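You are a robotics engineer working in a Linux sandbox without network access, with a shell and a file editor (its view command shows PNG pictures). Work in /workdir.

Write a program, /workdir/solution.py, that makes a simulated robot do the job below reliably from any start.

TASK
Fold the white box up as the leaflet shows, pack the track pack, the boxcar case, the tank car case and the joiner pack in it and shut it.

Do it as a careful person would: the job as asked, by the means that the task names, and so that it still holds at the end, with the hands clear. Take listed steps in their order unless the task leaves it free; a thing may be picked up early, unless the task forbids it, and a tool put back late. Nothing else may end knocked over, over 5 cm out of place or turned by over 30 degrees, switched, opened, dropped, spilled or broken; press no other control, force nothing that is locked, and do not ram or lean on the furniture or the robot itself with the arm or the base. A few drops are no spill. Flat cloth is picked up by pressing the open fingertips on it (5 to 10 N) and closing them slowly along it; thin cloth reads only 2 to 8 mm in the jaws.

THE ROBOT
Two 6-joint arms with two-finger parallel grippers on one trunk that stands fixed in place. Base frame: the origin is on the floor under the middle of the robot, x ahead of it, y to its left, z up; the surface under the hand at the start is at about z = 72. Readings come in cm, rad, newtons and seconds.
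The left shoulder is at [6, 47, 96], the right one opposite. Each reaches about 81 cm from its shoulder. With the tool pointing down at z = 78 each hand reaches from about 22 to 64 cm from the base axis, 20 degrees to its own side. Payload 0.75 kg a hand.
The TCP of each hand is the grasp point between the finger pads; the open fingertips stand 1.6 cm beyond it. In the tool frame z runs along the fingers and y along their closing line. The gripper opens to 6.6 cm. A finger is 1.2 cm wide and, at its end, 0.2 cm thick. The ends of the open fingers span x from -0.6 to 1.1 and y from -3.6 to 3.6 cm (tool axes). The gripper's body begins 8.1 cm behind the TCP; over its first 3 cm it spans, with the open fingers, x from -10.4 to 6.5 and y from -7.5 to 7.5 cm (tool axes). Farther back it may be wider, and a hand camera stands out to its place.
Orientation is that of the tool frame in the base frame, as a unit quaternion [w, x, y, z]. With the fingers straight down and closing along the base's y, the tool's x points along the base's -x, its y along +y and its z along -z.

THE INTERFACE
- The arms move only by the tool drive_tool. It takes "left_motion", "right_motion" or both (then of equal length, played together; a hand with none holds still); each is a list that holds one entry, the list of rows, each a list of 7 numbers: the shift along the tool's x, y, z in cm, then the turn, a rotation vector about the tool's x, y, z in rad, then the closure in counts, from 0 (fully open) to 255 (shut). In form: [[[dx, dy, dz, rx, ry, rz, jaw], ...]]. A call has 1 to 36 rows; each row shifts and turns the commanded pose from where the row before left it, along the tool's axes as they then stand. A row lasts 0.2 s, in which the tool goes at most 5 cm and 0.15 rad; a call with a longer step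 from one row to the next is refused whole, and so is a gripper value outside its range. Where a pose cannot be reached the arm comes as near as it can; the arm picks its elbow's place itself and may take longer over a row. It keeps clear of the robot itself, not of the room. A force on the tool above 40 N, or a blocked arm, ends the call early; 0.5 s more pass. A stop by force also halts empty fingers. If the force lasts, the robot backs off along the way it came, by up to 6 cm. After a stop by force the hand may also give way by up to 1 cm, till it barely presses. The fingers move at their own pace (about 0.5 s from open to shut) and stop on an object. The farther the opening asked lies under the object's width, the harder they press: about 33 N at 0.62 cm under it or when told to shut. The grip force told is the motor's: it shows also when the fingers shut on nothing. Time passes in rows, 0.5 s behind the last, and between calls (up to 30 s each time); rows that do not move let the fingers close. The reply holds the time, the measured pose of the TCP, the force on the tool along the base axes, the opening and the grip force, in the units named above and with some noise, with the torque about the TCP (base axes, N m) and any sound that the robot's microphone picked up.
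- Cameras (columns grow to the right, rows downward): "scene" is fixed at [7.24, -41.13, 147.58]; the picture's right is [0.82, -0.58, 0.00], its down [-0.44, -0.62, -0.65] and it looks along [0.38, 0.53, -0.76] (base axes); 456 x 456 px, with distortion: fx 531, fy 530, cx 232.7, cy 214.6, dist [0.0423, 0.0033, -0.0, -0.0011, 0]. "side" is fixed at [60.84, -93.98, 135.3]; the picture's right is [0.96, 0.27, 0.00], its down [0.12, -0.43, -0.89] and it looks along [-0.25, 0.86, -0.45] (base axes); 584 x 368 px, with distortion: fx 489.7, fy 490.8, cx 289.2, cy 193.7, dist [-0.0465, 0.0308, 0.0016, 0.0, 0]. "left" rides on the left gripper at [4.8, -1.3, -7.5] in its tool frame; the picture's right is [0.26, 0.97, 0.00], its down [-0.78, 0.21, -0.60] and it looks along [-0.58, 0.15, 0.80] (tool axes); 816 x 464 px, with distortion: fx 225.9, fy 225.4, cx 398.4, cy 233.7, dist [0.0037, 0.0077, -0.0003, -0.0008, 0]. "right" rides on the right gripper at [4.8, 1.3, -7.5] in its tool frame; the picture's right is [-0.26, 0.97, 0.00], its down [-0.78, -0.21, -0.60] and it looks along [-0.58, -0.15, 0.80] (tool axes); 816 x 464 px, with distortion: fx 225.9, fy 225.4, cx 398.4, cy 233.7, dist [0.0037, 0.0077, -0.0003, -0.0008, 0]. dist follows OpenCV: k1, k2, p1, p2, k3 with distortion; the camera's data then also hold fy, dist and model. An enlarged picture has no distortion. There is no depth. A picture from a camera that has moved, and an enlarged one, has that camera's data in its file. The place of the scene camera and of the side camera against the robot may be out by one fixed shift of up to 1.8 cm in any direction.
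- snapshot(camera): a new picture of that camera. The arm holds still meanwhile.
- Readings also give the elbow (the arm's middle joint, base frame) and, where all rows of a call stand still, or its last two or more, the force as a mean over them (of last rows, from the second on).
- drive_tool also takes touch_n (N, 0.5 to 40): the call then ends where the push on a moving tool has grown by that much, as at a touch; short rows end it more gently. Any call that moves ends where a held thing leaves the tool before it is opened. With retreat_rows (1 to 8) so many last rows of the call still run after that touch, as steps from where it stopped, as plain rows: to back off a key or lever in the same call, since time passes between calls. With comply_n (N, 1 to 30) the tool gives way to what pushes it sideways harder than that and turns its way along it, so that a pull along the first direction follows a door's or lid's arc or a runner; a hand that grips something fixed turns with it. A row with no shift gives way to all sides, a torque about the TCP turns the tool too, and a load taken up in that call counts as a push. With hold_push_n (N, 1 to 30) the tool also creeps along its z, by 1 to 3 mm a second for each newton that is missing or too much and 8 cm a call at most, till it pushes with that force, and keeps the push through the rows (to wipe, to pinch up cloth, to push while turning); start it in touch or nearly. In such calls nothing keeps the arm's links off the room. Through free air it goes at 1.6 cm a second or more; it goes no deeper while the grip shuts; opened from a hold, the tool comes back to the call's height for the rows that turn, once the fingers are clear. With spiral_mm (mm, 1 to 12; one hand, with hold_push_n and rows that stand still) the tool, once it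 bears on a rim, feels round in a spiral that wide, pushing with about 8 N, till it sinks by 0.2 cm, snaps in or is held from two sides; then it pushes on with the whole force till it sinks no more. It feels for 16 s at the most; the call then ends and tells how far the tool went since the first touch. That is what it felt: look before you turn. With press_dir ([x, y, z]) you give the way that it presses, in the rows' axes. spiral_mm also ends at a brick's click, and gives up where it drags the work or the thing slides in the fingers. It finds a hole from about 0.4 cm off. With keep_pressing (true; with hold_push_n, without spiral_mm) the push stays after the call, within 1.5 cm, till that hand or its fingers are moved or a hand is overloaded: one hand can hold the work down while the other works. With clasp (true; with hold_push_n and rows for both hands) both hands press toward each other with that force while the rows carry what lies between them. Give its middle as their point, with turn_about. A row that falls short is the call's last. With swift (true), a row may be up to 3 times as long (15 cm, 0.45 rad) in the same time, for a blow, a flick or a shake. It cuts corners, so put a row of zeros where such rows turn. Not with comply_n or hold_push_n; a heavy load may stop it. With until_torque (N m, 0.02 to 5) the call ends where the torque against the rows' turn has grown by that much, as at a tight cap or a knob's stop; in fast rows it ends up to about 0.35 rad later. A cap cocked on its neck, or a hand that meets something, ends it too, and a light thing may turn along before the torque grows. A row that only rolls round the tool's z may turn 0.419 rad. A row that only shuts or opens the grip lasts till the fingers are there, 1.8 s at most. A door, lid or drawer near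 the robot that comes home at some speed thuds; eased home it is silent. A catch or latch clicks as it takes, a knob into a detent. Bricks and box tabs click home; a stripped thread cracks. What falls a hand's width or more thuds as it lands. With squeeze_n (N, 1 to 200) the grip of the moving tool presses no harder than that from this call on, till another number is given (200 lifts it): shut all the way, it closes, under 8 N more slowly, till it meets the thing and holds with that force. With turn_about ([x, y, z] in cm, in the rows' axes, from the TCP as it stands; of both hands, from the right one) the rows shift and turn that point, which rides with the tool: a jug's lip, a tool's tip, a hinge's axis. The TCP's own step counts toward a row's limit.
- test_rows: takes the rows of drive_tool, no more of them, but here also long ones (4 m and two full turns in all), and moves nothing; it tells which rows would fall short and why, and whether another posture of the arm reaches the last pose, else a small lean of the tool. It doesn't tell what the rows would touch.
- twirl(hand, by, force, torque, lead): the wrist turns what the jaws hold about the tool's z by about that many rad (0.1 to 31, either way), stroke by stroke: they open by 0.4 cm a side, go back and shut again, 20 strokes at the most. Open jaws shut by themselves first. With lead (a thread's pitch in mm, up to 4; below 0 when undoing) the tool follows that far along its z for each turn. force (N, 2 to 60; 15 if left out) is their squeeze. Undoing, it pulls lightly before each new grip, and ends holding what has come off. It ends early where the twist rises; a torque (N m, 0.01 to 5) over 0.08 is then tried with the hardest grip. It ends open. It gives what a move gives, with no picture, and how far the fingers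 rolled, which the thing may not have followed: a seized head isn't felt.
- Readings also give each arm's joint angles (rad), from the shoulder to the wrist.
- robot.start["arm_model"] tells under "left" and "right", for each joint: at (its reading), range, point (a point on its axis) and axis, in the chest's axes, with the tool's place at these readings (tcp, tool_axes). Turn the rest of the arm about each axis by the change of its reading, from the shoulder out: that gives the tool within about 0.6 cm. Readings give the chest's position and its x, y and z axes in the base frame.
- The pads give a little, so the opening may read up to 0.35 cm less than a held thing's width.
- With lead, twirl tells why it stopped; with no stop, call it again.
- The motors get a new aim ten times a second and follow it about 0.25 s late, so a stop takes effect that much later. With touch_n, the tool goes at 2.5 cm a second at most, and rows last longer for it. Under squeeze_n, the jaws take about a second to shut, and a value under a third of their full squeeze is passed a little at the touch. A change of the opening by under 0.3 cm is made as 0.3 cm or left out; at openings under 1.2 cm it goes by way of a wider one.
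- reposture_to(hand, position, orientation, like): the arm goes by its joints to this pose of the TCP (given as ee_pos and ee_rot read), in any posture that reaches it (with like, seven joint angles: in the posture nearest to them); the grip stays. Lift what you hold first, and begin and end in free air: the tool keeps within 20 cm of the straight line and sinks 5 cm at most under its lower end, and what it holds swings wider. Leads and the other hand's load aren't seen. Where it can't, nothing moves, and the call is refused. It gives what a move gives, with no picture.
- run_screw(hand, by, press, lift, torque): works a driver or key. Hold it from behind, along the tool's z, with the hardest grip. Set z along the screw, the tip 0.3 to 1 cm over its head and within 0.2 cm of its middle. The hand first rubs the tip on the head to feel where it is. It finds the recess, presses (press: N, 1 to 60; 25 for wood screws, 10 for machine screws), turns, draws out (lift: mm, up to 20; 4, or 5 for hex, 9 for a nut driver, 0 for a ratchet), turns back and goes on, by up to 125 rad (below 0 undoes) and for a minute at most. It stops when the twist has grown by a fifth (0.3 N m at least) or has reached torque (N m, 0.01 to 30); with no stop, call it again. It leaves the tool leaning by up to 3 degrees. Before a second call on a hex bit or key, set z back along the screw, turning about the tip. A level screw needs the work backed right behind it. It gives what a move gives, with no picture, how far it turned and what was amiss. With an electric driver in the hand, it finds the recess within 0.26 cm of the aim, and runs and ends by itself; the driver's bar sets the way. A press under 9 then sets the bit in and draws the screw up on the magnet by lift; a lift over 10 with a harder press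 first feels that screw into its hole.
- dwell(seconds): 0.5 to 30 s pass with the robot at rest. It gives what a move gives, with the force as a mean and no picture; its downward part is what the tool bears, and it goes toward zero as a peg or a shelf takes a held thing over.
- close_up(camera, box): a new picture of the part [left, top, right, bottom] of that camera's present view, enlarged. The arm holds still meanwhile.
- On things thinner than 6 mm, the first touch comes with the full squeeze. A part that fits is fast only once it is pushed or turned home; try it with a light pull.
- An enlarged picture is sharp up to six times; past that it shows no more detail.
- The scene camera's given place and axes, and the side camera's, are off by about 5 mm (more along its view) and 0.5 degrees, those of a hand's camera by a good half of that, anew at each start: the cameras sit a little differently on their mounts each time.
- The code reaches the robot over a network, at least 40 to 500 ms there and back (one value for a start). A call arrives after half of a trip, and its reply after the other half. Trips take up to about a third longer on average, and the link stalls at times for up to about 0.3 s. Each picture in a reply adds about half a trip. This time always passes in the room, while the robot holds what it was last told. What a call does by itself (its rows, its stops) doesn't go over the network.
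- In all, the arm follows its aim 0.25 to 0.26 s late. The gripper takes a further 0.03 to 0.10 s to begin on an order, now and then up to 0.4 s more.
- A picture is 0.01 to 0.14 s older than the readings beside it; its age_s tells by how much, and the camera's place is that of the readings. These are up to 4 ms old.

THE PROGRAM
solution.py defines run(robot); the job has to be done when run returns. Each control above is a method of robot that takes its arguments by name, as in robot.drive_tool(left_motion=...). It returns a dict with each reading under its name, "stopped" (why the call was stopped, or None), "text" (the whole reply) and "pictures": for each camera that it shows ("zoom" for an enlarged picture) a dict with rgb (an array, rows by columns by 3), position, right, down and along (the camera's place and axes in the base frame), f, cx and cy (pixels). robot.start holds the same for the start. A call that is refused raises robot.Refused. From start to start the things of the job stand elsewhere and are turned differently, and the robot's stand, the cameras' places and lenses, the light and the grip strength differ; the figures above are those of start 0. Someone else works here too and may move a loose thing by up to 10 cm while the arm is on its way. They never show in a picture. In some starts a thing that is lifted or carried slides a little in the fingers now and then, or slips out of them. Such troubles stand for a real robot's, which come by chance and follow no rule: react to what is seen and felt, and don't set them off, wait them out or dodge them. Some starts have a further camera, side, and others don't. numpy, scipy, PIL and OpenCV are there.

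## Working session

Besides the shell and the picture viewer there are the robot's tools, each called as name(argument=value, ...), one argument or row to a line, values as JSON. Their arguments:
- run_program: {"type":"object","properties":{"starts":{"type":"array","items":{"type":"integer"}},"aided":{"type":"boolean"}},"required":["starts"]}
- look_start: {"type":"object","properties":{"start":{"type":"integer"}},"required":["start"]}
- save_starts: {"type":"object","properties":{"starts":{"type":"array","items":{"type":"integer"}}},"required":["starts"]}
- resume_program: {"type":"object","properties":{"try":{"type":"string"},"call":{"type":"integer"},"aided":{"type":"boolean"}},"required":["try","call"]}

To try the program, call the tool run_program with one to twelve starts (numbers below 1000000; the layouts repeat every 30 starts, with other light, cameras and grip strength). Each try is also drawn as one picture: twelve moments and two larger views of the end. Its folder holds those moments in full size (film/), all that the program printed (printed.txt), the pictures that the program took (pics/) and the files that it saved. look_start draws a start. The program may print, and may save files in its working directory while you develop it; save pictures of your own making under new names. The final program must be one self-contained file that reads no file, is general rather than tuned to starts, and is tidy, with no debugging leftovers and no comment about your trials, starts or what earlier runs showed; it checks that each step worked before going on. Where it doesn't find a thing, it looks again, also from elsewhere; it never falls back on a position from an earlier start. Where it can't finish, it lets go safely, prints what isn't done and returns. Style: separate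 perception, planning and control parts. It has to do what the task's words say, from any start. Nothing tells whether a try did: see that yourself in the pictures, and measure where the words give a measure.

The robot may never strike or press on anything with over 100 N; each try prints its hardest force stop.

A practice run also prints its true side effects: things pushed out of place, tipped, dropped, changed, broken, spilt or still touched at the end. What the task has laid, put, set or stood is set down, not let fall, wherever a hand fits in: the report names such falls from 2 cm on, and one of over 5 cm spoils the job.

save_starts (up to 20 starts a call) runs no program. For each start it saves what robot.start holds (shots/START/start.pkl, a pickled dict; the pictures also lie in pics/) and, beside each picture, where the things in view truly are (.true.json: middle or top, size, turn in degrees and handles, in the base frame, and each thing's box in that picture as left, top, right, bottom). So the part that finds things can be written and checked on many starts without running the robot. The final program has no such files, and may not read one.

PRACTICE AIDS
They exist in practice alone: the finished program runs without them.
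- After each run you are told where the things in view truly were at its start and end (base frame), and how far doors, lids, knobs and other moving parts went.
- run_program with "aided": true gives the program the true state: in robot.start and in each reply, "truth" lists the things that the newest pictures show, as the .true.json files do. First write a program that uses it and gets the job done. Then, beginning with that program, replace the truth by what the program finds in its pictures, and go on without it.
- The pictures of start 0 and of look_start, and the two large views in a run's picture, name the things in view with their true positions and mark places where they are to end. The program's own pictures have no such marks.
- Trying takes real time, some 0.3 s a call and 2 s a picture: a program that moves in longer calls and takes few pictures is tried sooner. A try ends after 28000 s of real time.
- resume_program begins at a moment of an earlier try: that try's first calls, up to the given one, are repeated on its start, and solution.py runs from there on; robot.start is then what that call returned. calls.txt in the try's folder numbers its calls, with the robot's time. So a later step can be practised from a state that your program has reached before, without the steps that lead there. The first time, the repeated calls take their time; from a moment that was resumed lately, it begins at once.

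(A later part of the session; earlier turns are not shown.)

```bash
cd /workdir; sed -n '1,/^class Slab/p' dev/f/b_perception.py
```

```text
# ======================================================================================================================
# Perception
# ======================================================================================================================

FINGER = np.array([(0.9, 0, 0), (-0.2, 0, 0), (0.9, 0.25, 0), (-0.2, 0.25, 0), (2.6, 0.2, -7.2), (-2.4, 0.2, -7.2),
                   (-3, 0.2, -9.5), (2.8, 3.0, -6.0), (1.8, 6, -7.2), (-2.6, 8, -9)])
PLACE = ('x', 'y', 'yaw')
FLAPS = {name: (-45 if 'ear' in name else -3, 120) for name in PANELS if name not in ('floor', 'wall top', 'inner wall')}


class Eye:
    """A hand camera, and what it has taught about its arm.

    The values: six joint offsets, the shift (3) and lean (2) of the arm's base, the shift (3) and turn (3) of the camera.
    """

    SPREAD = np.r_[np.radians([2, 2, 2, 3, 3, 3]), [0.2] * 3, np.radians([0.3] * 2), [0.3] * 3, np.radians([0.4] * 3)]

    def __init__(self, nominal, picture, p, R):
        position, axes = self.told(picture)
        self.nominal, self.mount = nominal, (R.T @ (position - p), R.T @ axes)
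        self.grey = np.full(3, 128.0)
        self.learn(0 * self.SPREAD)

    def learn(self, values):
        self.values, self.kin = values, self.nominal.skewed(values[:6], values[6:9], values[9:11])
        self.seat = self.mount[0] + values[11:14], rotation(values[14:]) @ self.mount[1]

    @staticmethod
    def told(picture):
        axes = np.stack([picture['right'], picture['down'], picture['along']], 1)
        return picture['position'] - TABLE, Rotation.from_matrix(axes).as_matrix()

    def joints(self, picture):
        """The joint angles at which a picture was taken."""
        position, axes = self.told(picture)
        R = axes @ self.mount[1].T
        return self.nominal.inverse(position - R @ self.mount[0], R)

    def camera(self, q):
        p, R = self.kin.forward(q)
        return p + R @ self.seat[0], R @ self.seat[1]


class View:
    """One picture of a hand camera: its log brightness, its warmth of colour and where the fingers hide it."""

    def __init__(self, picture, eye, width):
        self.picture, self.eye, self.q = picture, eye, eye.joints(picture)
        self.rgb = cv2.GaussianBlur(picture['rgb'].astype(np.float32), (0, 0), 0.8)
        self.light = np.log(self.rgb.mean(2) + 5)
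        self.warmth = cv2.GaussianBlur(np.log((self.rgb[..., 0] + 15) / (self.rgb[..., 2] + 15)), (0, 0), 1.0)
        self.broad = cv2.GaussianBlur(self.light, (0, 0), 2.0)
        hidden = np.zeros(self.light.shape, np.uint8)
        for side in (1, -1):
            pixels = self.project((FINGER + [0, width / 2, 0]) * [1, side, 1], eye.seat)
            cv2.fillConvexPoly(hidden, cv2.convexHull(pixels.clip(-3000, 3000).astype(np.int32)), 1)
        self.fingers = cv2.dilate(hidden, np.ones((13, 13), np.uint8)) > 0
        self.free = ~self.fingers & (cv2.erode(self.light, np.ones((3, 3), np.uint8)) > np.log(50))
        self.free[[0, -1]] = self.free[:, [0, -1]] = False
        self.shake = np.zeros(6)

    def camera(self, shake=None):
        (position, axes), shake = self.eye.camera(self.q), self.shake if shake is None else shake
        return position + shake[:3], rotation(shake[3:]) @ axes

    def project(self, points, camera):
        d, lens = (points - camera[0]) @ camera[1], self.picture
        depth = np.maximum(d[..., 2], 0.01)
        x, y = np.clip(d[..., 0] / depth, -9, 9), np.clip(d[..., 1] / depth, -9, 9)
        k1, k2, p1, p2, k3 = lens.get('dist', np.zeros(5))
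        r2 = np.minimum(x * x + y * y, 6)
        gain = 1 + r2 * (k1 + r2 * (k2 + r2 * k3))
        return np.stack([lens['cx'] + lens['f'] * (x * gain + 2 * p1 * x * y + p2 * (r2 + 2 * x * x)),
                         lens['cy'] + lens.get('fy', lens['f']) * (y * gain + p1 * (r2 + 2 * y * y) + 2 * p2 * x * y)], -1)

    @staticmethod
    def pick(image, pixels):
        """The image's values at the nearest pixels."""
        height, width = image.shape[:2]
        return image[(pixels[..., 1] + 0.5).clip(0, height - 1).astype(int), (pixels[..., 0] + 0.5).clip(0, width - 1).astype(int)]

    @staticmethod
    def blend(image, pixels):
        """The image's values between pixels, for a two-dimensional array of them."""
        if not pixels.size:
            return np.zeros(pixels.shape[:2])
        return cv2.remap(image, pixels.astype(np.float32), None, cv2.INTER_LINEAR, borderMode=cv2.BORDER_REPLICATE)


def border_samples(spacing=0.6):
    """Points along every panel's border: the panel's number, the point and the way out of the panel."""
    samples = []
    for number, (_, _, _, outline) in enumerate(PANELS.values()):
        corners = np.c_[outline, np.zeros(len(outline))]
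        sense = np.sign(np.cross(corners, np.roll(corners, -1, 0))[:, 2].sum())
        for a, b in zip(corners, np.roll(corners, -1, 0)):
            count = int(np.linalg.norm(b - a) / spacing)
            samples += [(number, a + (b - a) * (i + 0.5) / count, sense * cross(unit(b - a), Z)) for i in range(count)]
    return [np.array(column) for column in zip(*samples)]


def panel_map():
    """The flat blank as a raster of panel numbers, 20 cells to the cm, with its origin in the middle."""
    cells = np.full((1600, 1600), 255, np.uint8)
    for number, (_, _, _, outline) in enumerate(PANELS.values()):
        cv2.fillPoly(cells, [np.round(np.array(outline) * 20 + 800).astype(np.int32)], number)
    return cells


BORDER_PANEL, BORDER_POINT, BORDER_OUT = border_samples()
PANEL_MAP = panel_map()
RIM = View.pick(PANEL_MAP, (BORDER_POINT + 0.9 * BORDER_OUT)[:, :2] * 20 + 800) == 255


def frames(box):
    return [np.array(column) for column in zip(*map(box.frame, PANELS))]


def cast(box, origin, points):
    """For each panel and each ray from `origin` through a point: how far beyond that point they meet, or inf."""
    R, t = frames(box)
    start, end = np.einsum('ki,kij->kj', origin - t, R)[:, None], (points - t[:, None]) @ R
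    share = start[..., 2] / (start[..., 2] - end[..., 2] + 1e-9)
    met = View.pick(PANEL_MAP, (start + share[..., None] * (end - start))[..., :2] * 20 + 800)
    hit = (met == np.arange(len(PANELS))[:, None]) & (share > 0)
    return np.where(hit, (share - 1) * np.linalg.norm(points - origin, axis=1), np.inf)


def border(box, local=BORDER_POINT, panel=BORDER_PANEL):
    R, t = frames(box)
    return t[panel] + np.einsum('nij,nj->ni', R[panel], local)


def family(names):
    """Which points of the border belong to these panels or to those that hang on them."""
    members = set(names)
    for name, (parent, *_) in PANELS.items():
        members |= {name} if parent in members else set()
    return np.array([name in members for name in PANELS])[BORDER_PANEL]


def buried(box):
    """Which points of the border lie inside the doubled front wall or under the shut lid."""
    names = [name for name in ('right front ear', 'left front ear') if min(box[name], box['wall top']) > 60]
    if box['back wall'] + box['lid'] > 170:
        names += ['right back ear', 'left back ear', 'right lid wing', 'left lid wing', 'lid flap']
    return family(names)


class Edges:
    """The points of the box's borders that should show as edges in a view.

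    A cut edge that is turned to the camera shows as a thin brown line (`cut`). Other edges show as steps: `sign` is 1
    where the card should be lighter than what lies beyond it, -1 where darker and 0 where that is open. Hollow creases
    show too softly to be of use. Distances across an edge count in grains: a pixel from afar, a millimetre from near.
    """

    def __init__(self, box, view, anywhere=False):
        camera, (R, t) = view.camera(), frames(box)
        face = np.sign(((camera[0] - t) * R[..., 2]).sum(1))
        normals, out = R[..., 2] * face[:, None], np.einsum('nij,nj->ni', R[BORDER_PANEL], BORDER_OUT)
        normal, sight = normals[BORDER_PANEL], camera[0] - border(box)
        distance = np.linalg.norm(sight, axis=1)
        sight, along = sight / distance[:, None], np.cross(out, normal)
        facing, cut = (normal * sight).sum(1), RIM & ((out * sight).sum(1) > 0.3) & (np.abs(normal[:, 2]) < 0.9)
        local = BORDER_POINT + HALF_CARD * (np.where(RIM, 0.6 * ~cut, 1) * face[BORDER_PANEL])[:, None] * Z
        local += HALF_CARD * ~RIM[:, None] * BORDER_OUT
        points, outward = border(box, local), np.cross(sight, along)
        outward *= np.sign((outward * out).sum(1, keepdims=True)) / np.linalg.norm(outward, axis=1, keepdims=True)
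        shown = (anywhere | view.pick(view.free, view.project(points, camera))) & ~buried(box)
        index = np.flatnonzero(shown & ((facing > 0.12) | cut))
        behind = cast(box, camera[0], (points + 0.3 * outward)[index])
        beyond, gap = normals[behind.argmin(0)], behind.min(0, initial=np.inf)
        hollow = (gap < 1.5) & ((beyond * out[index]).sum(1) < 0.5)
        keep = (cast(box, camera[0], (points - 0.1 * outward)[index]).min(0, initial=np.inf) > -0.5) & (gap > -0.5)
        keep &= cut[index] | np.isinf(gap) | ~hollow & ((normal[index] * beyond).sum(1) < cosd(30))
        step = (normal[index, 2] - np.where(np.isinf(gap), 0.1, beyond[:, 2]))[keep]
        self.view, self.index, self.sign = view, index[keep], np.sign(step) * (np.abs(step) > 0.45)
        self.local, self.out, self.cut, points = (a[self.index] for a in (local, outward, cut, points))
        self.pixels = view.project(points, camera)
        self.along = view.project(points + 0.2 * along[self.index], camera) - self.pixels
        length = np.linalg.norm(self.along, axis=1) + 1e-9
        across = self.along[:, ::-1] * [1, -1] / length[:, None]
        ahead = ((view.project(points + 0.05 * self.out, camera) - self.pixels) * across).sum(1)
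        self.across, self.weight = across * np.where(ahead < 0, -1, 1)[:, None], np.minimum(0.75 * length, 1)
        self.grain = np.hypot(0.8, 0.07 * view.picture['f'] / distance[self.index])

    def points(self, box):
        return border(box, self.local, BORDER_PANEL[self.index])

    def strength(self, offsets):
        """How much like its edge the picture looks at these offsets (half a grain apart) from each point."""
        lines = self.pixels[:, None] + offsets[:, None] * (self.across * self.grain[:, None])[:, None]
        light, warmth = (sum(self.view.blend(image, lines + k * self.along[:, None]) for k in (-1, 0, 1)) / 3
                         for image in (self.view.light, self.view.warmth))
        free, pale = self.view.pick(self.view.free, lines), light - 1.5 * warmth
        drop = (light + 0.5 * warmth)[:, 2:-6] - (light + 0.5 * warmth)[:, 6:-2]
        step = np.where(self.sign[:, None] == 0, 0.6 * np.abs(drop), self.sign[:, None] * drop)
        line = np.minimum(pale[:, :-8], pale[:, 8:]) - pale[:, 4:-4]
        return np.where(self.cut[:, None], 1.5 * line.clip(0) + 0.3 * np.abs(drop), step) * (free[:, 2:-6] & free[:, 6:-2])

    def match(self, reach):
        """Looks up to `reach` grains to either side of each point for the edge."""
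        offsets = np.arange(-reach - 3, reach + 3.1, 0.5)
        strength, offsets = self.strength(offsets), offsets[4:-4]
        peaks = (strength[:, 1:-1] >= strength[:, :-2]) & (strength[:, 1:-1] > strength[:, 2:])
        merit = np.minimum(strength[:, 1:-1], 0.3) * peaks / (1 + (offsets[1:-1] / reach) ** 2)
        rows, best = np.arange(len(strength)), merit.argmax(1) + 1
        a, b, c = (strength[rows, best + k] for k in (-1, 0, 1))
        self.merit, self.offset = merit.max(1), offsets[best] + 0.25 * (a - c) / np.minimum(a - 2 * b + c, -1e-6)
        self.found = self.merit > 0.05
        self.agreeing = self.found & (np.abs(self.offset) < 1.6)
        return self

    def offsets(self, box, camera):
        """By how many grains the points move across their edges with another box or camera."""
        return ((self.view.project(self.points(box), camera) - self.pixels) * self.across).sum(1) / self.grain

    def errors(self, box, camera):
        return ((self.offsets(box, camera) - self.offset) * np.sqrt(self.weight))[self.found]

    def support(self):
        return (self.weight * (np.minimum(self.merit / 0.12, 1) - 0.4)).sum()

    def convincing(self):
        return self.agreeing.sum() > 25 and self.agreeing.mean() > 0.55


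def descend(errors, start, prior, spread, scale, rounds=3):
    """Robust least squares: makes the errors (pixels) small, with the values held to `prior` by their `spread`."""
    x = np.array(start, float)
    e = errors(x)
    J = np.stack([(errors(x + d) - e) * 1000 for d in np.diag(spread) / 1000], 1)
    away = begin = (x - prior) / spread
    for _ in range(2 * rounds):
        weights = 0.3 / (1 + ((e + J @ (away - begin)) / scale) ** 2)
        away = np.linalg.solve(J.T * weights @ J + np.eye(len(x)), J.T * weights @ (J @ begin - e))
    return prior + away * spread


def flat_outline():
    return BORDER_POINT[RIM][::2], BORDER_OUT[RIM][::2]


def placed(points, places):
    """Points of the box's frame at each of many places."""
    c, s = cosd(places[:, 2:]), sind(places[:, 2:])
    return np.stack([places[:, :1] + c * points[:, 0] - s * points[:, 1], places[:, 1:2] + s * points[:, 0] + c * points[:, 1],
                     points[:, 2] + 0 * c], -1).astype(np.float32)


def contrast(view, image, inner, outer, places, height=0.0):
    """For each place, by how much the image is higher at the inner points than at the outer ones (1 each at most).

    Round the top of a thing with a height, an outer point is taken at its foot wherever its side shows.
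    """
    camera, image, scores = [part.astype(np.float32) for part in view.camera()], np.where(view.free, image, np.nan), []
    for some in np.array_split(places, len(places) // 1000 + 1):
        inside, outside = placed(inner, some), placed(outer, some)
        if height:
            outside[..., 2] -= height * (((outside - inside) * (camera[0] - outside)).sum(-1) > 0)
        a, b = (view.pick(image, view.project(points, camera)) for points in (inside, outside))
        scores.append(np.nansum(np.clip(a - b, -1, 1), 1))
    return np.concatenate(scores)


def around(place, span, size):
    return place + grid(*(np.arange(-a, a + b / 2, b) for a, b in zip(span, size)))


def align(box, view):
    """The edges that match once the view has been shifted and turned to fit the box."""
    for reach in (12, 9, 6, 4, 3, 3):
        edges = Edges(box, view).match(reach)
        view.shake = descend(lambda x: edges.errors(box, view.camera(x)), view.shake, np.zeros(6),
                             np.r_[1, 1, 1, 0.06, 0.06, 0.06], reach / 4)
    edges = Edges(box, view).match(3)
    view.shake = np.zeros(6)
    return edges


def find_blank(views):
    """The flat blank's rough place, and its edges as matched in each view."""
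    axes = np.arange(22, 64, 1.5), np.arange(-10, 52, 1.5), np.arange(-60, 61, 4.0)
    places, (points, out) = grid(*axes), flat_outline()
    scores = [contrast(view, view.broad / 0.3, points - out, points + out, places) for view in views]
    cubes = [score.reshape([len(axis) for axis in axes]) for score in scores]
    best = places[sum(ndimage.maximum_filter(cube, (7, 7, 5)) + ndimage.maximum_filter(cube, 3) for cube in cubes).argmax()]
    near = (np.abs(places - best) <= [7.5, 7.5, 12]).all(1)
    return Box(*best), [align(Box(*places[near][score[near].argmax()]), view) for view, score in zip(views, scores)]


def relocate(box, views, loose):
    """The box at the place, anywhere near its last one, where its settled panels stand out best from the table."""
    places, scores = around(box.place, (13.5, 13.5, 45), (1.5, 1.5, 5)), 0
    for view in views:
        edges = Edges(box, view, anywhere=True)
        use = (edges.sign > 0) & ~family(loose)[edges.index]
        points, out = box.local(edges.points(box))[use][::2], (edges.out @ box.R)[use][::2]
        scores = scores + contrast(view, view.broad / 0.3, points - 1.2 * out, points + 1.2 * out, places)
    return box.moved(places[scores.argmax()])


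def locate(box, views, loose):
    """The box at the place, close to its last one, that fits the edges of its settled panels best."""
    changes, offsets = around(0, (2.4, 2.4, 7), (0.2, 0.2, 0.7)).astype(np.float32), np.arange(-42, 42.1, 0.5)
    scores = -1.5 * np.linalg.norm(changes * [1, 1, 0.3], axis=1)
    for view in views:
        edges = Edges(box, view)
        use = np.flatnonzero(~family(loose)[edges.index])
        if len(use):
            slopes = [edges.offsets(box.moved(box.place + 0.1 * d), view.camera()) * 10 for d in np.eye(3)]
            merit = ndimage.uniform_filter1d(ndimage.maximum_filter1d((edges.strength(offsets) / 0.15).clip(0, 1), 5), 3)
            merit = (merit - merit.mean(1, keepdims=True)) * edges.weight[:, None]
            for k in use:
                scores += merit[k].take((changes @ [2 * slope[k] for slope in slopes] + 80.5).astype(int), mode='clip')
    return box.moved(box.place + changes[scores.argmax()])


def refine(box, views, spreads, reaches):
    """Fits the box's place and some creases (a dict of name to leeway) to the edges near where they are expected."""
    keys = [*PLACE, *spreads]
    spread = np.r_[0.5, 0.5, 2, list(spreads.values()), np.tile([0.0015] * 3, len(views))]
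    x = prior = np.r_[[box[key] for key in keys], np.zeros(3 * len(views))]

    def errors(x):
        shape, shakes = box.but(dict(zip(keys, x))), x[len(keys):].reshape(-1, 3)
        return np.concatenate([m.errors(shape, m.view.camera(np.r_[0, 0, 0, shake])) for m, shake in zip(matches, shakes)])

    for reach in reaches:
        matches = [Edges(box, view).match(reach) for view in views]
        x = descend(errors, x, prior, spread, reach / 4)
        box = box.but(dict(zip(keys, x)))
    return box


def support(box, views, reach):
    return sum(Edges(box, view).match(reach).support() for view in views)


def scan(box, views, ranges):
    """The box with these creases at the angles, within their ranges, that the views bear out best."""
    size, reach = (3.0, 2.5) if len(ranges) == 1 else (5.0, 6)
    tries = grid(*(np.arange(low, high + 1, size) for low, high in ranges.values()))
    scores, shapes = np.array([support(box.but(dict(zip(ranges, angles))), views, reach) for angles in tries]), []
    for _ in range(3):
        best = tries[scores.argmax()]
        scores[np.abs(tries - best).max(1) < 1.5 * size] = -np.inf
        shapes.append(refine(box.but(dict(zip(ranges, best))), views, dict.fromkeys(ranges, 6), (reach + 1, 3)))
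    return max(shapes, key=lambda shape: support(shape, views, 2))


class Evidence:
    """How far some views bear out a box."""

    def __init__(self, box, views):
        matches = [Edges(box, view).match(2) for view in views]
        self.index, weight, sign, cut, out, self.agreeing = (
            np.concatenate([getattr(edges, key) for edges in matches])
            for key in ('index', 'weight', 'sign', 'cut', 'out', 'agreeing'))
        self.weight = weight * np.where(cut | (sign > 0), 1, 0.3)
        self.direction = np.abs(out @ box.R[:, :2]).argmax(1)

    def tally(self, part):
        return self.weight[part] @ self.agreeing[part], self.weight[part].sum()

    def of(self, name):
        """How much is found of the borders that move with a crease, and how much of them is expected to show."""
        return self.tally(family([name])[self.index])

    def confirms(self, name):
        found, expected = self.of(name)
        return found > 0.4 * expected + 1.5

    def denies(self, name):
        found, expected = self.of(name)
        return found < 0.35 * expected - 2

    def share(self):
        """The share of the expected edges that are found: along u or along v, whichever is less."""
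        return min((found + 1) / (expected + 4) for found, expected in (self.tally(self.direction == k) for k in (0, 1)))


def track(box, views, groups, wide=False):
    """Finds the box again. Each of the groups is a dict of creases that may have moved, with their ranges.

    Any other panel that is not where it was is looked for as well.
    """
    loose = [name for ranges in groups for name in ranges]
    if wide:
        box = relocate(box, views, loose)
    box = locate(box, views, loose)
    for ranges in groups + groups[:-1]:
        box = scan(box, views, ranges)
    leeway = {**{name: 2 for name in FLAPS if abs(box[name]) > 5}, **dict.fromkeys(loose, 6)}
    box = refine(box, views, leeway, (4, 3))
    evidence = Evidence(box, views)
    for name in filter(evidence.denies, FLAPS):
        shape = scan(box, views, {name: FLAPS[name]})
        if Evidence(shape, views).confirms(name) and support(shape, views, 2) > support(box, views, 2) + 6:
            box = shape
    return refine(box, views, leeway, (2,))


def likeness(box, view):
    """The share of the box's edges that one view shows where they are expected, give or take a few millimetres."""
    fit = refine(box, [view], {}, (6, 3))
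    return Evidence(fit, [view]).share() * (np.abs((fit.place - box.place) * [1, 1, 0.3]).max() < 0.7)


def calibrate(box, matches, eyes, scales):
    """Fits the flat blank's place and both eyes' values to the matched edges."""
    def adopt(x):
        for eye, values in zip(eyes, np.split(x[3:], len(eyes))):
            eye.learn(values)
        return Box(*x[:3])

    def errors(x):
        blank = adopt(x)
        return np.concatenate([edges.errors(blank, edges.view.camera()) for edges in matches])

    x = np.r_[box.place, np.ravel([eye.values for eye in eyes])]
    for scale in scales:
        x = descend(errors, x, np.r_[box.place, 0 * x[3:]], np.r_[10, 10, 20, np.tile(Eye.SPREAD, len(eyes))], scale)
    return adopt(x)


def balance(eye, box, views):
    """Learns the table's colour in this eye, from around the flat blank."""
    points, out = flat_outline()
    ring, colours = placed(points + 2 * out, box.place[None])[0], []
    for view in views:
        if view.eye is eye:
            pixels = view.project(ring, view.camera())
            colours.append(view.pick(view.rgb, pixels)[view.pick(view.free, pixels)])
    eye.grey = np.median(np.concatenate(colours), 0)


def top_view(view, image, cells):
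    """The image at these points of the room, nan where they are hidden or seen too flatly."""
    camera = view.camera()
    pixels = view.project(cells, camera)
    seen = view.pick(view.free, pixels) & (np.linalg.norm(cells - camera[0], axis=-1) < 3 * camera[0][2])
    return np.where(seen, view.pick(image, pixels), np.nan)


def consensus(maps):
    """The mean of what several views tell, and near zero where few of them do."""
    return np.nansum(maps, 0) / (np.isfinite(maps).sum(0) + 1)


class Slab:
```

```bash
cd /workdir; wc dev/f/*.py; cat dev/mk2.sh; cat dev/f/a_geometry.py
```

```text
   226   1234   9327 dev/f/a_geometry.py
   547   3625  27913 dev/f/b_perception.py
   743   4776  36640 dev/f/c_planning.py
   212   1103   9541 dev/f/d_control.py
   740   3917  35796 dev/f/e_job.py
  2468  14655 119217 total
#!/bin/bash
cd /workdir/dev; cat f/[a-z]_*.py "$@" > ../solution.py; cd ..; python3 -c "import runpy; runpy.run_path('solution.py')"
"""Folds the white mailer box, packs the four packs into it and shuts it.

Lengths are in cm, forces in N and the angles of creases in degrees. Points are given in the base frame, but with
z counted from the table top. A hand's pose is that of the point between its fingertips.

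Parts: geometry (arms, box), perception (hand cameras), planning (poses, places), control (arms), the job's steps.
"""
import collections
import contextlib
import copy
import functools
import itertools
import re

import cv2
import numpy as np
from scipy import ndimage
from scipy.spatial.transform import Rotation

# ======================================================================================================================
# Geometry
# ======================================================================================================================

X, Y, Z = np.eye(3)
TABLE = 72.0 * Z
TIP = 1.6
OPEN = 6.59
DOWN = np.diag([-1.0, 1.0, -1.0])


class Trouble(Exception):
    """A move or a look did not go as planned."""


def sind(angle):
    return np.sin(np.radians(angle))


def cosd(angle):
    return np.cos(np.radians(angle))


def unit(v):
    return np.asarray(v, float) / np.linalg.norm(v)


def cross(a, b):
    return np.array([a[1] * b[2] - a[2] * b[1], a[2] * b[0] - a[0] * b[2], a[0] * b[1] - a[1] * b[0]], float)


def rotation(vector):
    return cv2.Rodrigues(np.asarray(vector, float))[0]


def turn(axis, angle):
    return rotation(np.radians(angle) * np.asarray(axis, float))


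def rotvec(R):
    return Rotation.from_matrix(R).as_rotvec()


def heading(v):
    return np.degrees(np.arctan2(v[1], v[0]))


def tool(closing, along=-Z):
    """Orientation of a hand whose fingers point along `along` and close along `closing`."""
    z = unit(along)
    y = unit(closing - z * (closing @ z))
    return np.stack([cross(y, z), y, z], 1)


def steps(start, end, size):
    """Values from just after `start` to `end`, at most `size` apart."""
    return np.linspace(start, end, max(1, int(np.ceil(abs(end - start) / size))) + 1)[1:]


def grid(*axes):
    return np.stack(np.meshgrid(*axes, indexing='ij'), -1).reshape(-1, len(axes))


class Kinematics:
    """One arm: waist, shoulder, elbow and a spherical wrist. Joint angles are always those that the arm reads."""

    JOINTS = [0, 1, 3, 4, 5, 6]

    def __init__(self, model, chest):
        at, points = np.array(model['at'])[self.JOINTS], np.array(model['point'])[self.JOINTS] + chest
        self.range = np.array(model['range'])[self.JOINTS]
        self.shoulder, self.lean, self.offsets = points[1], np.eye(3), np.zeros(6)
        self.sign = np.sign(model['axis'][0][2])
        self.upper, self.fore = np.linalg.norm(points[2] - points[1]), np.linalg.norm(points[4] - points[2])
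        self.hand = np.linalg.norm(np.array(model['tcp']) + chest - points[4]) + TIP
        self.crook = np.arccos((points[2] - points[1])[2] / self.upper) - at[1]
        self.range[2], self.range[4, 0] = (self.crook + 0.15, 2.78), 0.2

    def skewed(self, offsets, shift, lean):
        """The same arm with its joints' zeros off, and its base shifted and leaning."""
        arm = copy.copy(self)
        arm.offsets, arm.shoulder, arm.lean = offsets, self.shoulder + shift, rotation([*lean, 0])
        return arm

    def chain(self, q):
        """The hand's pose, and a point on each joint's axis with that axis."""
        q, spin = q + self.offsets, Z * self.sign
        waist = self.lean @ rotation(spin * q[0])
        fore = waist @ rotation(Y * (q[1] + q[2]))
        rolled = fore @ rotation(spin * q[3])
        R = rolled @ rotation(Y * q[4]) @ rotation(spin * q[5])
        elbow = self.shoulder + self.upper * (waist @ rotation(Y * (q[1] + self.crook)))[:, 2]
        wrist = elbow + self.fore * fore[:, 2]
        points = np.array([self.shoulder, self.shoulder, elbow, wrist, wrist, wrist])
        axes = np.array([spin, waist[:, 1], waist[:, 1], fore @ spin, rolled[:, 1], R @ spin])
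        return wrist + self.hand * R[:, 2], R, points, axes

    def forward(self, q):
        return self.chain(q)[:2]

    def inverse(self, p, R):
        """Joint angles with the elbow up, for one pose or a stack of them; nan where out of reach."""
        d, R = (p - self.hand * R[..., 2] - self.shoulder) @ self.lean, self.lean.T @ R
        r = np.linalg.norm(d, axis=-1)
        azimuth, dip = np.arctan2(d[..., 1], d[..., 0]), np.arccos(d[..., 2] / r)
        with np.errstate(invalid='ignore'):
            up = dip - np.arccos((r * r + self.upper ** 2 - self.fore ** 2) / (2 * r * self.upper))
            fore = dip + np.arccos((r * r + self.fore ** 2 - self.upper ** 2) / (2 * r * self.fore))
        ca, sa, cf, sf = (a[..., None] for a in (np.cos(azimuth), np.sin(azimuth), np.cos(fore), np.sin(fore)))
        out = ca * R[..., 0, :] + sa * R[..., 1, :]
        wx, wy, wz = cf * out - sf * R[..., 2, :], ca * R[..., 1, :] - sa * R[..., 0, :], sf * out + cf * R[..., 2, :]
        return np.stack([self.sign * azimuth, up - self.crook, fore - up + self.crook,
                         self.sign * np.arctan2(wy[..., 2], wx[..., 2]), np.arccos(np.clip(wz[..., 2], -1, 1)),
                         self.sign * np.arctan2(wz[..., 1], -wz[..., 0])], -1) - self.offsets

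    def margin(self, q):
        """How far the joints are from their limits, from the stretched elbow and from the straight wrist."""
        return np.nan_to_num(np.minimum(q - self.range[:, 0], self.range[:, 1] - q).min(-1), nan=-1.0)

    def slack(self, q):
        """How much farther the arm could stretch."""
        return np.nan_to_num((self.upper + self.fore) * (0.9995 - np.cos((q[..., 2] - self.crook) / 2)))


def mirror(outline):
    return [(-u, v) for u, v in outline]


def both(half):
    return half + mirror(half)[::-1]


# The blank: u runs across it, v toward the lid. Each panel: its parent, a point on its crease, the way from the
# crease out over the panel, and its outline.
SIDE = [(9.1, -8.22), (14.35, -8.22), (14.35, 8.22), (9.1, 8.22)]
FRONT_EAR = [(9.37, -8.22), (14.2, -8.22), (14.2, -12.3), (13.2, -14.3), (9.37, -14.3)]
BACK_EAR = [(9.37, 8.22), (14.2, 8.22), (14.2, 12.0), (13.2, 13.9), (9.37, 13.9)]
WING = [(8.8, 14.1), (9.8, 14.4), (10.7, 15.0), (12.0, 16.5), (13.45, 19.0), (13.45, 27.85), (8.8, 29.6)]
PANELS = {
    'floor': (None, (0, 0), (1, 0), both([(9.1, -8.45), (9.1, 8.45)])),
    'right side': ('floor', (9.1, 0), (1, 0), SIDE),
    'left side': ('floor', (-9.1, 0), (-1, 0), mirror(SIDE)),
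    'right front ear': ('right side', (11.8, -8.22), (0, -1), FRONT_EAR),
    'left front ear': ('left side', (-11.8, -8.22), (0, -1), mirror(FRONT_EAR)),
    'right back ear': ('right side', (11.8, 8.22), (0, 1), BACK_EAR),
    'left back ear': ('left side', (-11.8, 8.22), (0, 1), mirror(BACK_EAR)),
    'front wall': ('floor', (0, -8.45), (0, -1), both([(9.22, -8.45), (9.22, -13.65)])),
    'wall top': ('front wall', (0, -13.65), (0, -1), both([(8.93, -13.65), (8.93, -14.13)])),
    'inner wall': ('wall top', (0, -14.13), (0, -1),
                   both([(8.9, -14.13), (8.6, -19.28), (6.8, -19.28), (6.6, -19.47), (3.5, -19.47), (3.3, -19.28)])),
    'back wall': ('floor', (0, 8.45), (0, 1), both([(9.22, 8.45), (9.22, 13.69)])),
    'lid': ('back wall', (0, 13.69), (0, 1), both([(8.8, 13.69), (8.8, 30.0)])),
    'right lid wing': ('lid', (8.8, 23), (1, 0), WING),
    'left lid wing': ('lid', (-8.8, 23), (-1, 0), mirror(WING)),
    'lid flap': ('lid', (0, 30.0), (0, 1), both([(8.55, 30.0), (7.3, 34.6)])),
}
HALF_CARD, FLOOR = 0.08, 0.16


class Box:
    """The box's place (x, y, yaw) and the angle of each crease, all reached by name."""

    def __init__(self, x=0.0, y=0.0, yaw=0.0, state=None):
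        self.state = {**dict.fromkeys(PANELS, 0.0), **(state or {}), 'x': x, 'y': y, 'yaw': yaw}
        self.R, self.origin, self.frames = turn(Z, yaw), np.array([x, y, 0.0]), {}

    def __getitem__(self, name):
        return self.state[name]

    @property
    def place(self):
        return np.array([self['x'], self['y'], self['yaw']])

    def but(self, changes):
        state = {**self.state, **changes}
        return Box(state['x'], state['y'], state['yaw'], state)

    def moved(self, place):
        return Box(*place, self.state)

    def at(self, u, v, z=0.0):
        return self.origin + self.R @ [u, v, z]

    def local(self, points):
        return (points - self.origin) @ self.R

    def frame(self, name):
        """Rotation and shift that take the flat blank's coordinates of a panel to where it is now."""
        if name not in self.frames:
            parent, pivot, out, _ = PANELS[name]
            if parent is None:
                self.frames[name] = self.R, self.at(0, 0, HALF_CARD)
            else:
                (R, t), crease = self.frame(parent), np.array([*pivot, 0.0])
                fold = turn([out[1], -out[0], 0], self[name])
                self.frames[name] = R @ fold, t + R @ (crease - fold @ crease)
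        return self.frames[name]

    def on(self, name, u, v, off=0.0):
        """A point of a panel, `off` from its middle plane toward the inside of the box."""
        R, t = self.frame(name)
        return t + R @ [u, v, off]

    def corners(self):
        return np.array([self.on(name, *point) for name, panel in PANELS.items() for point in panel[3]])
```

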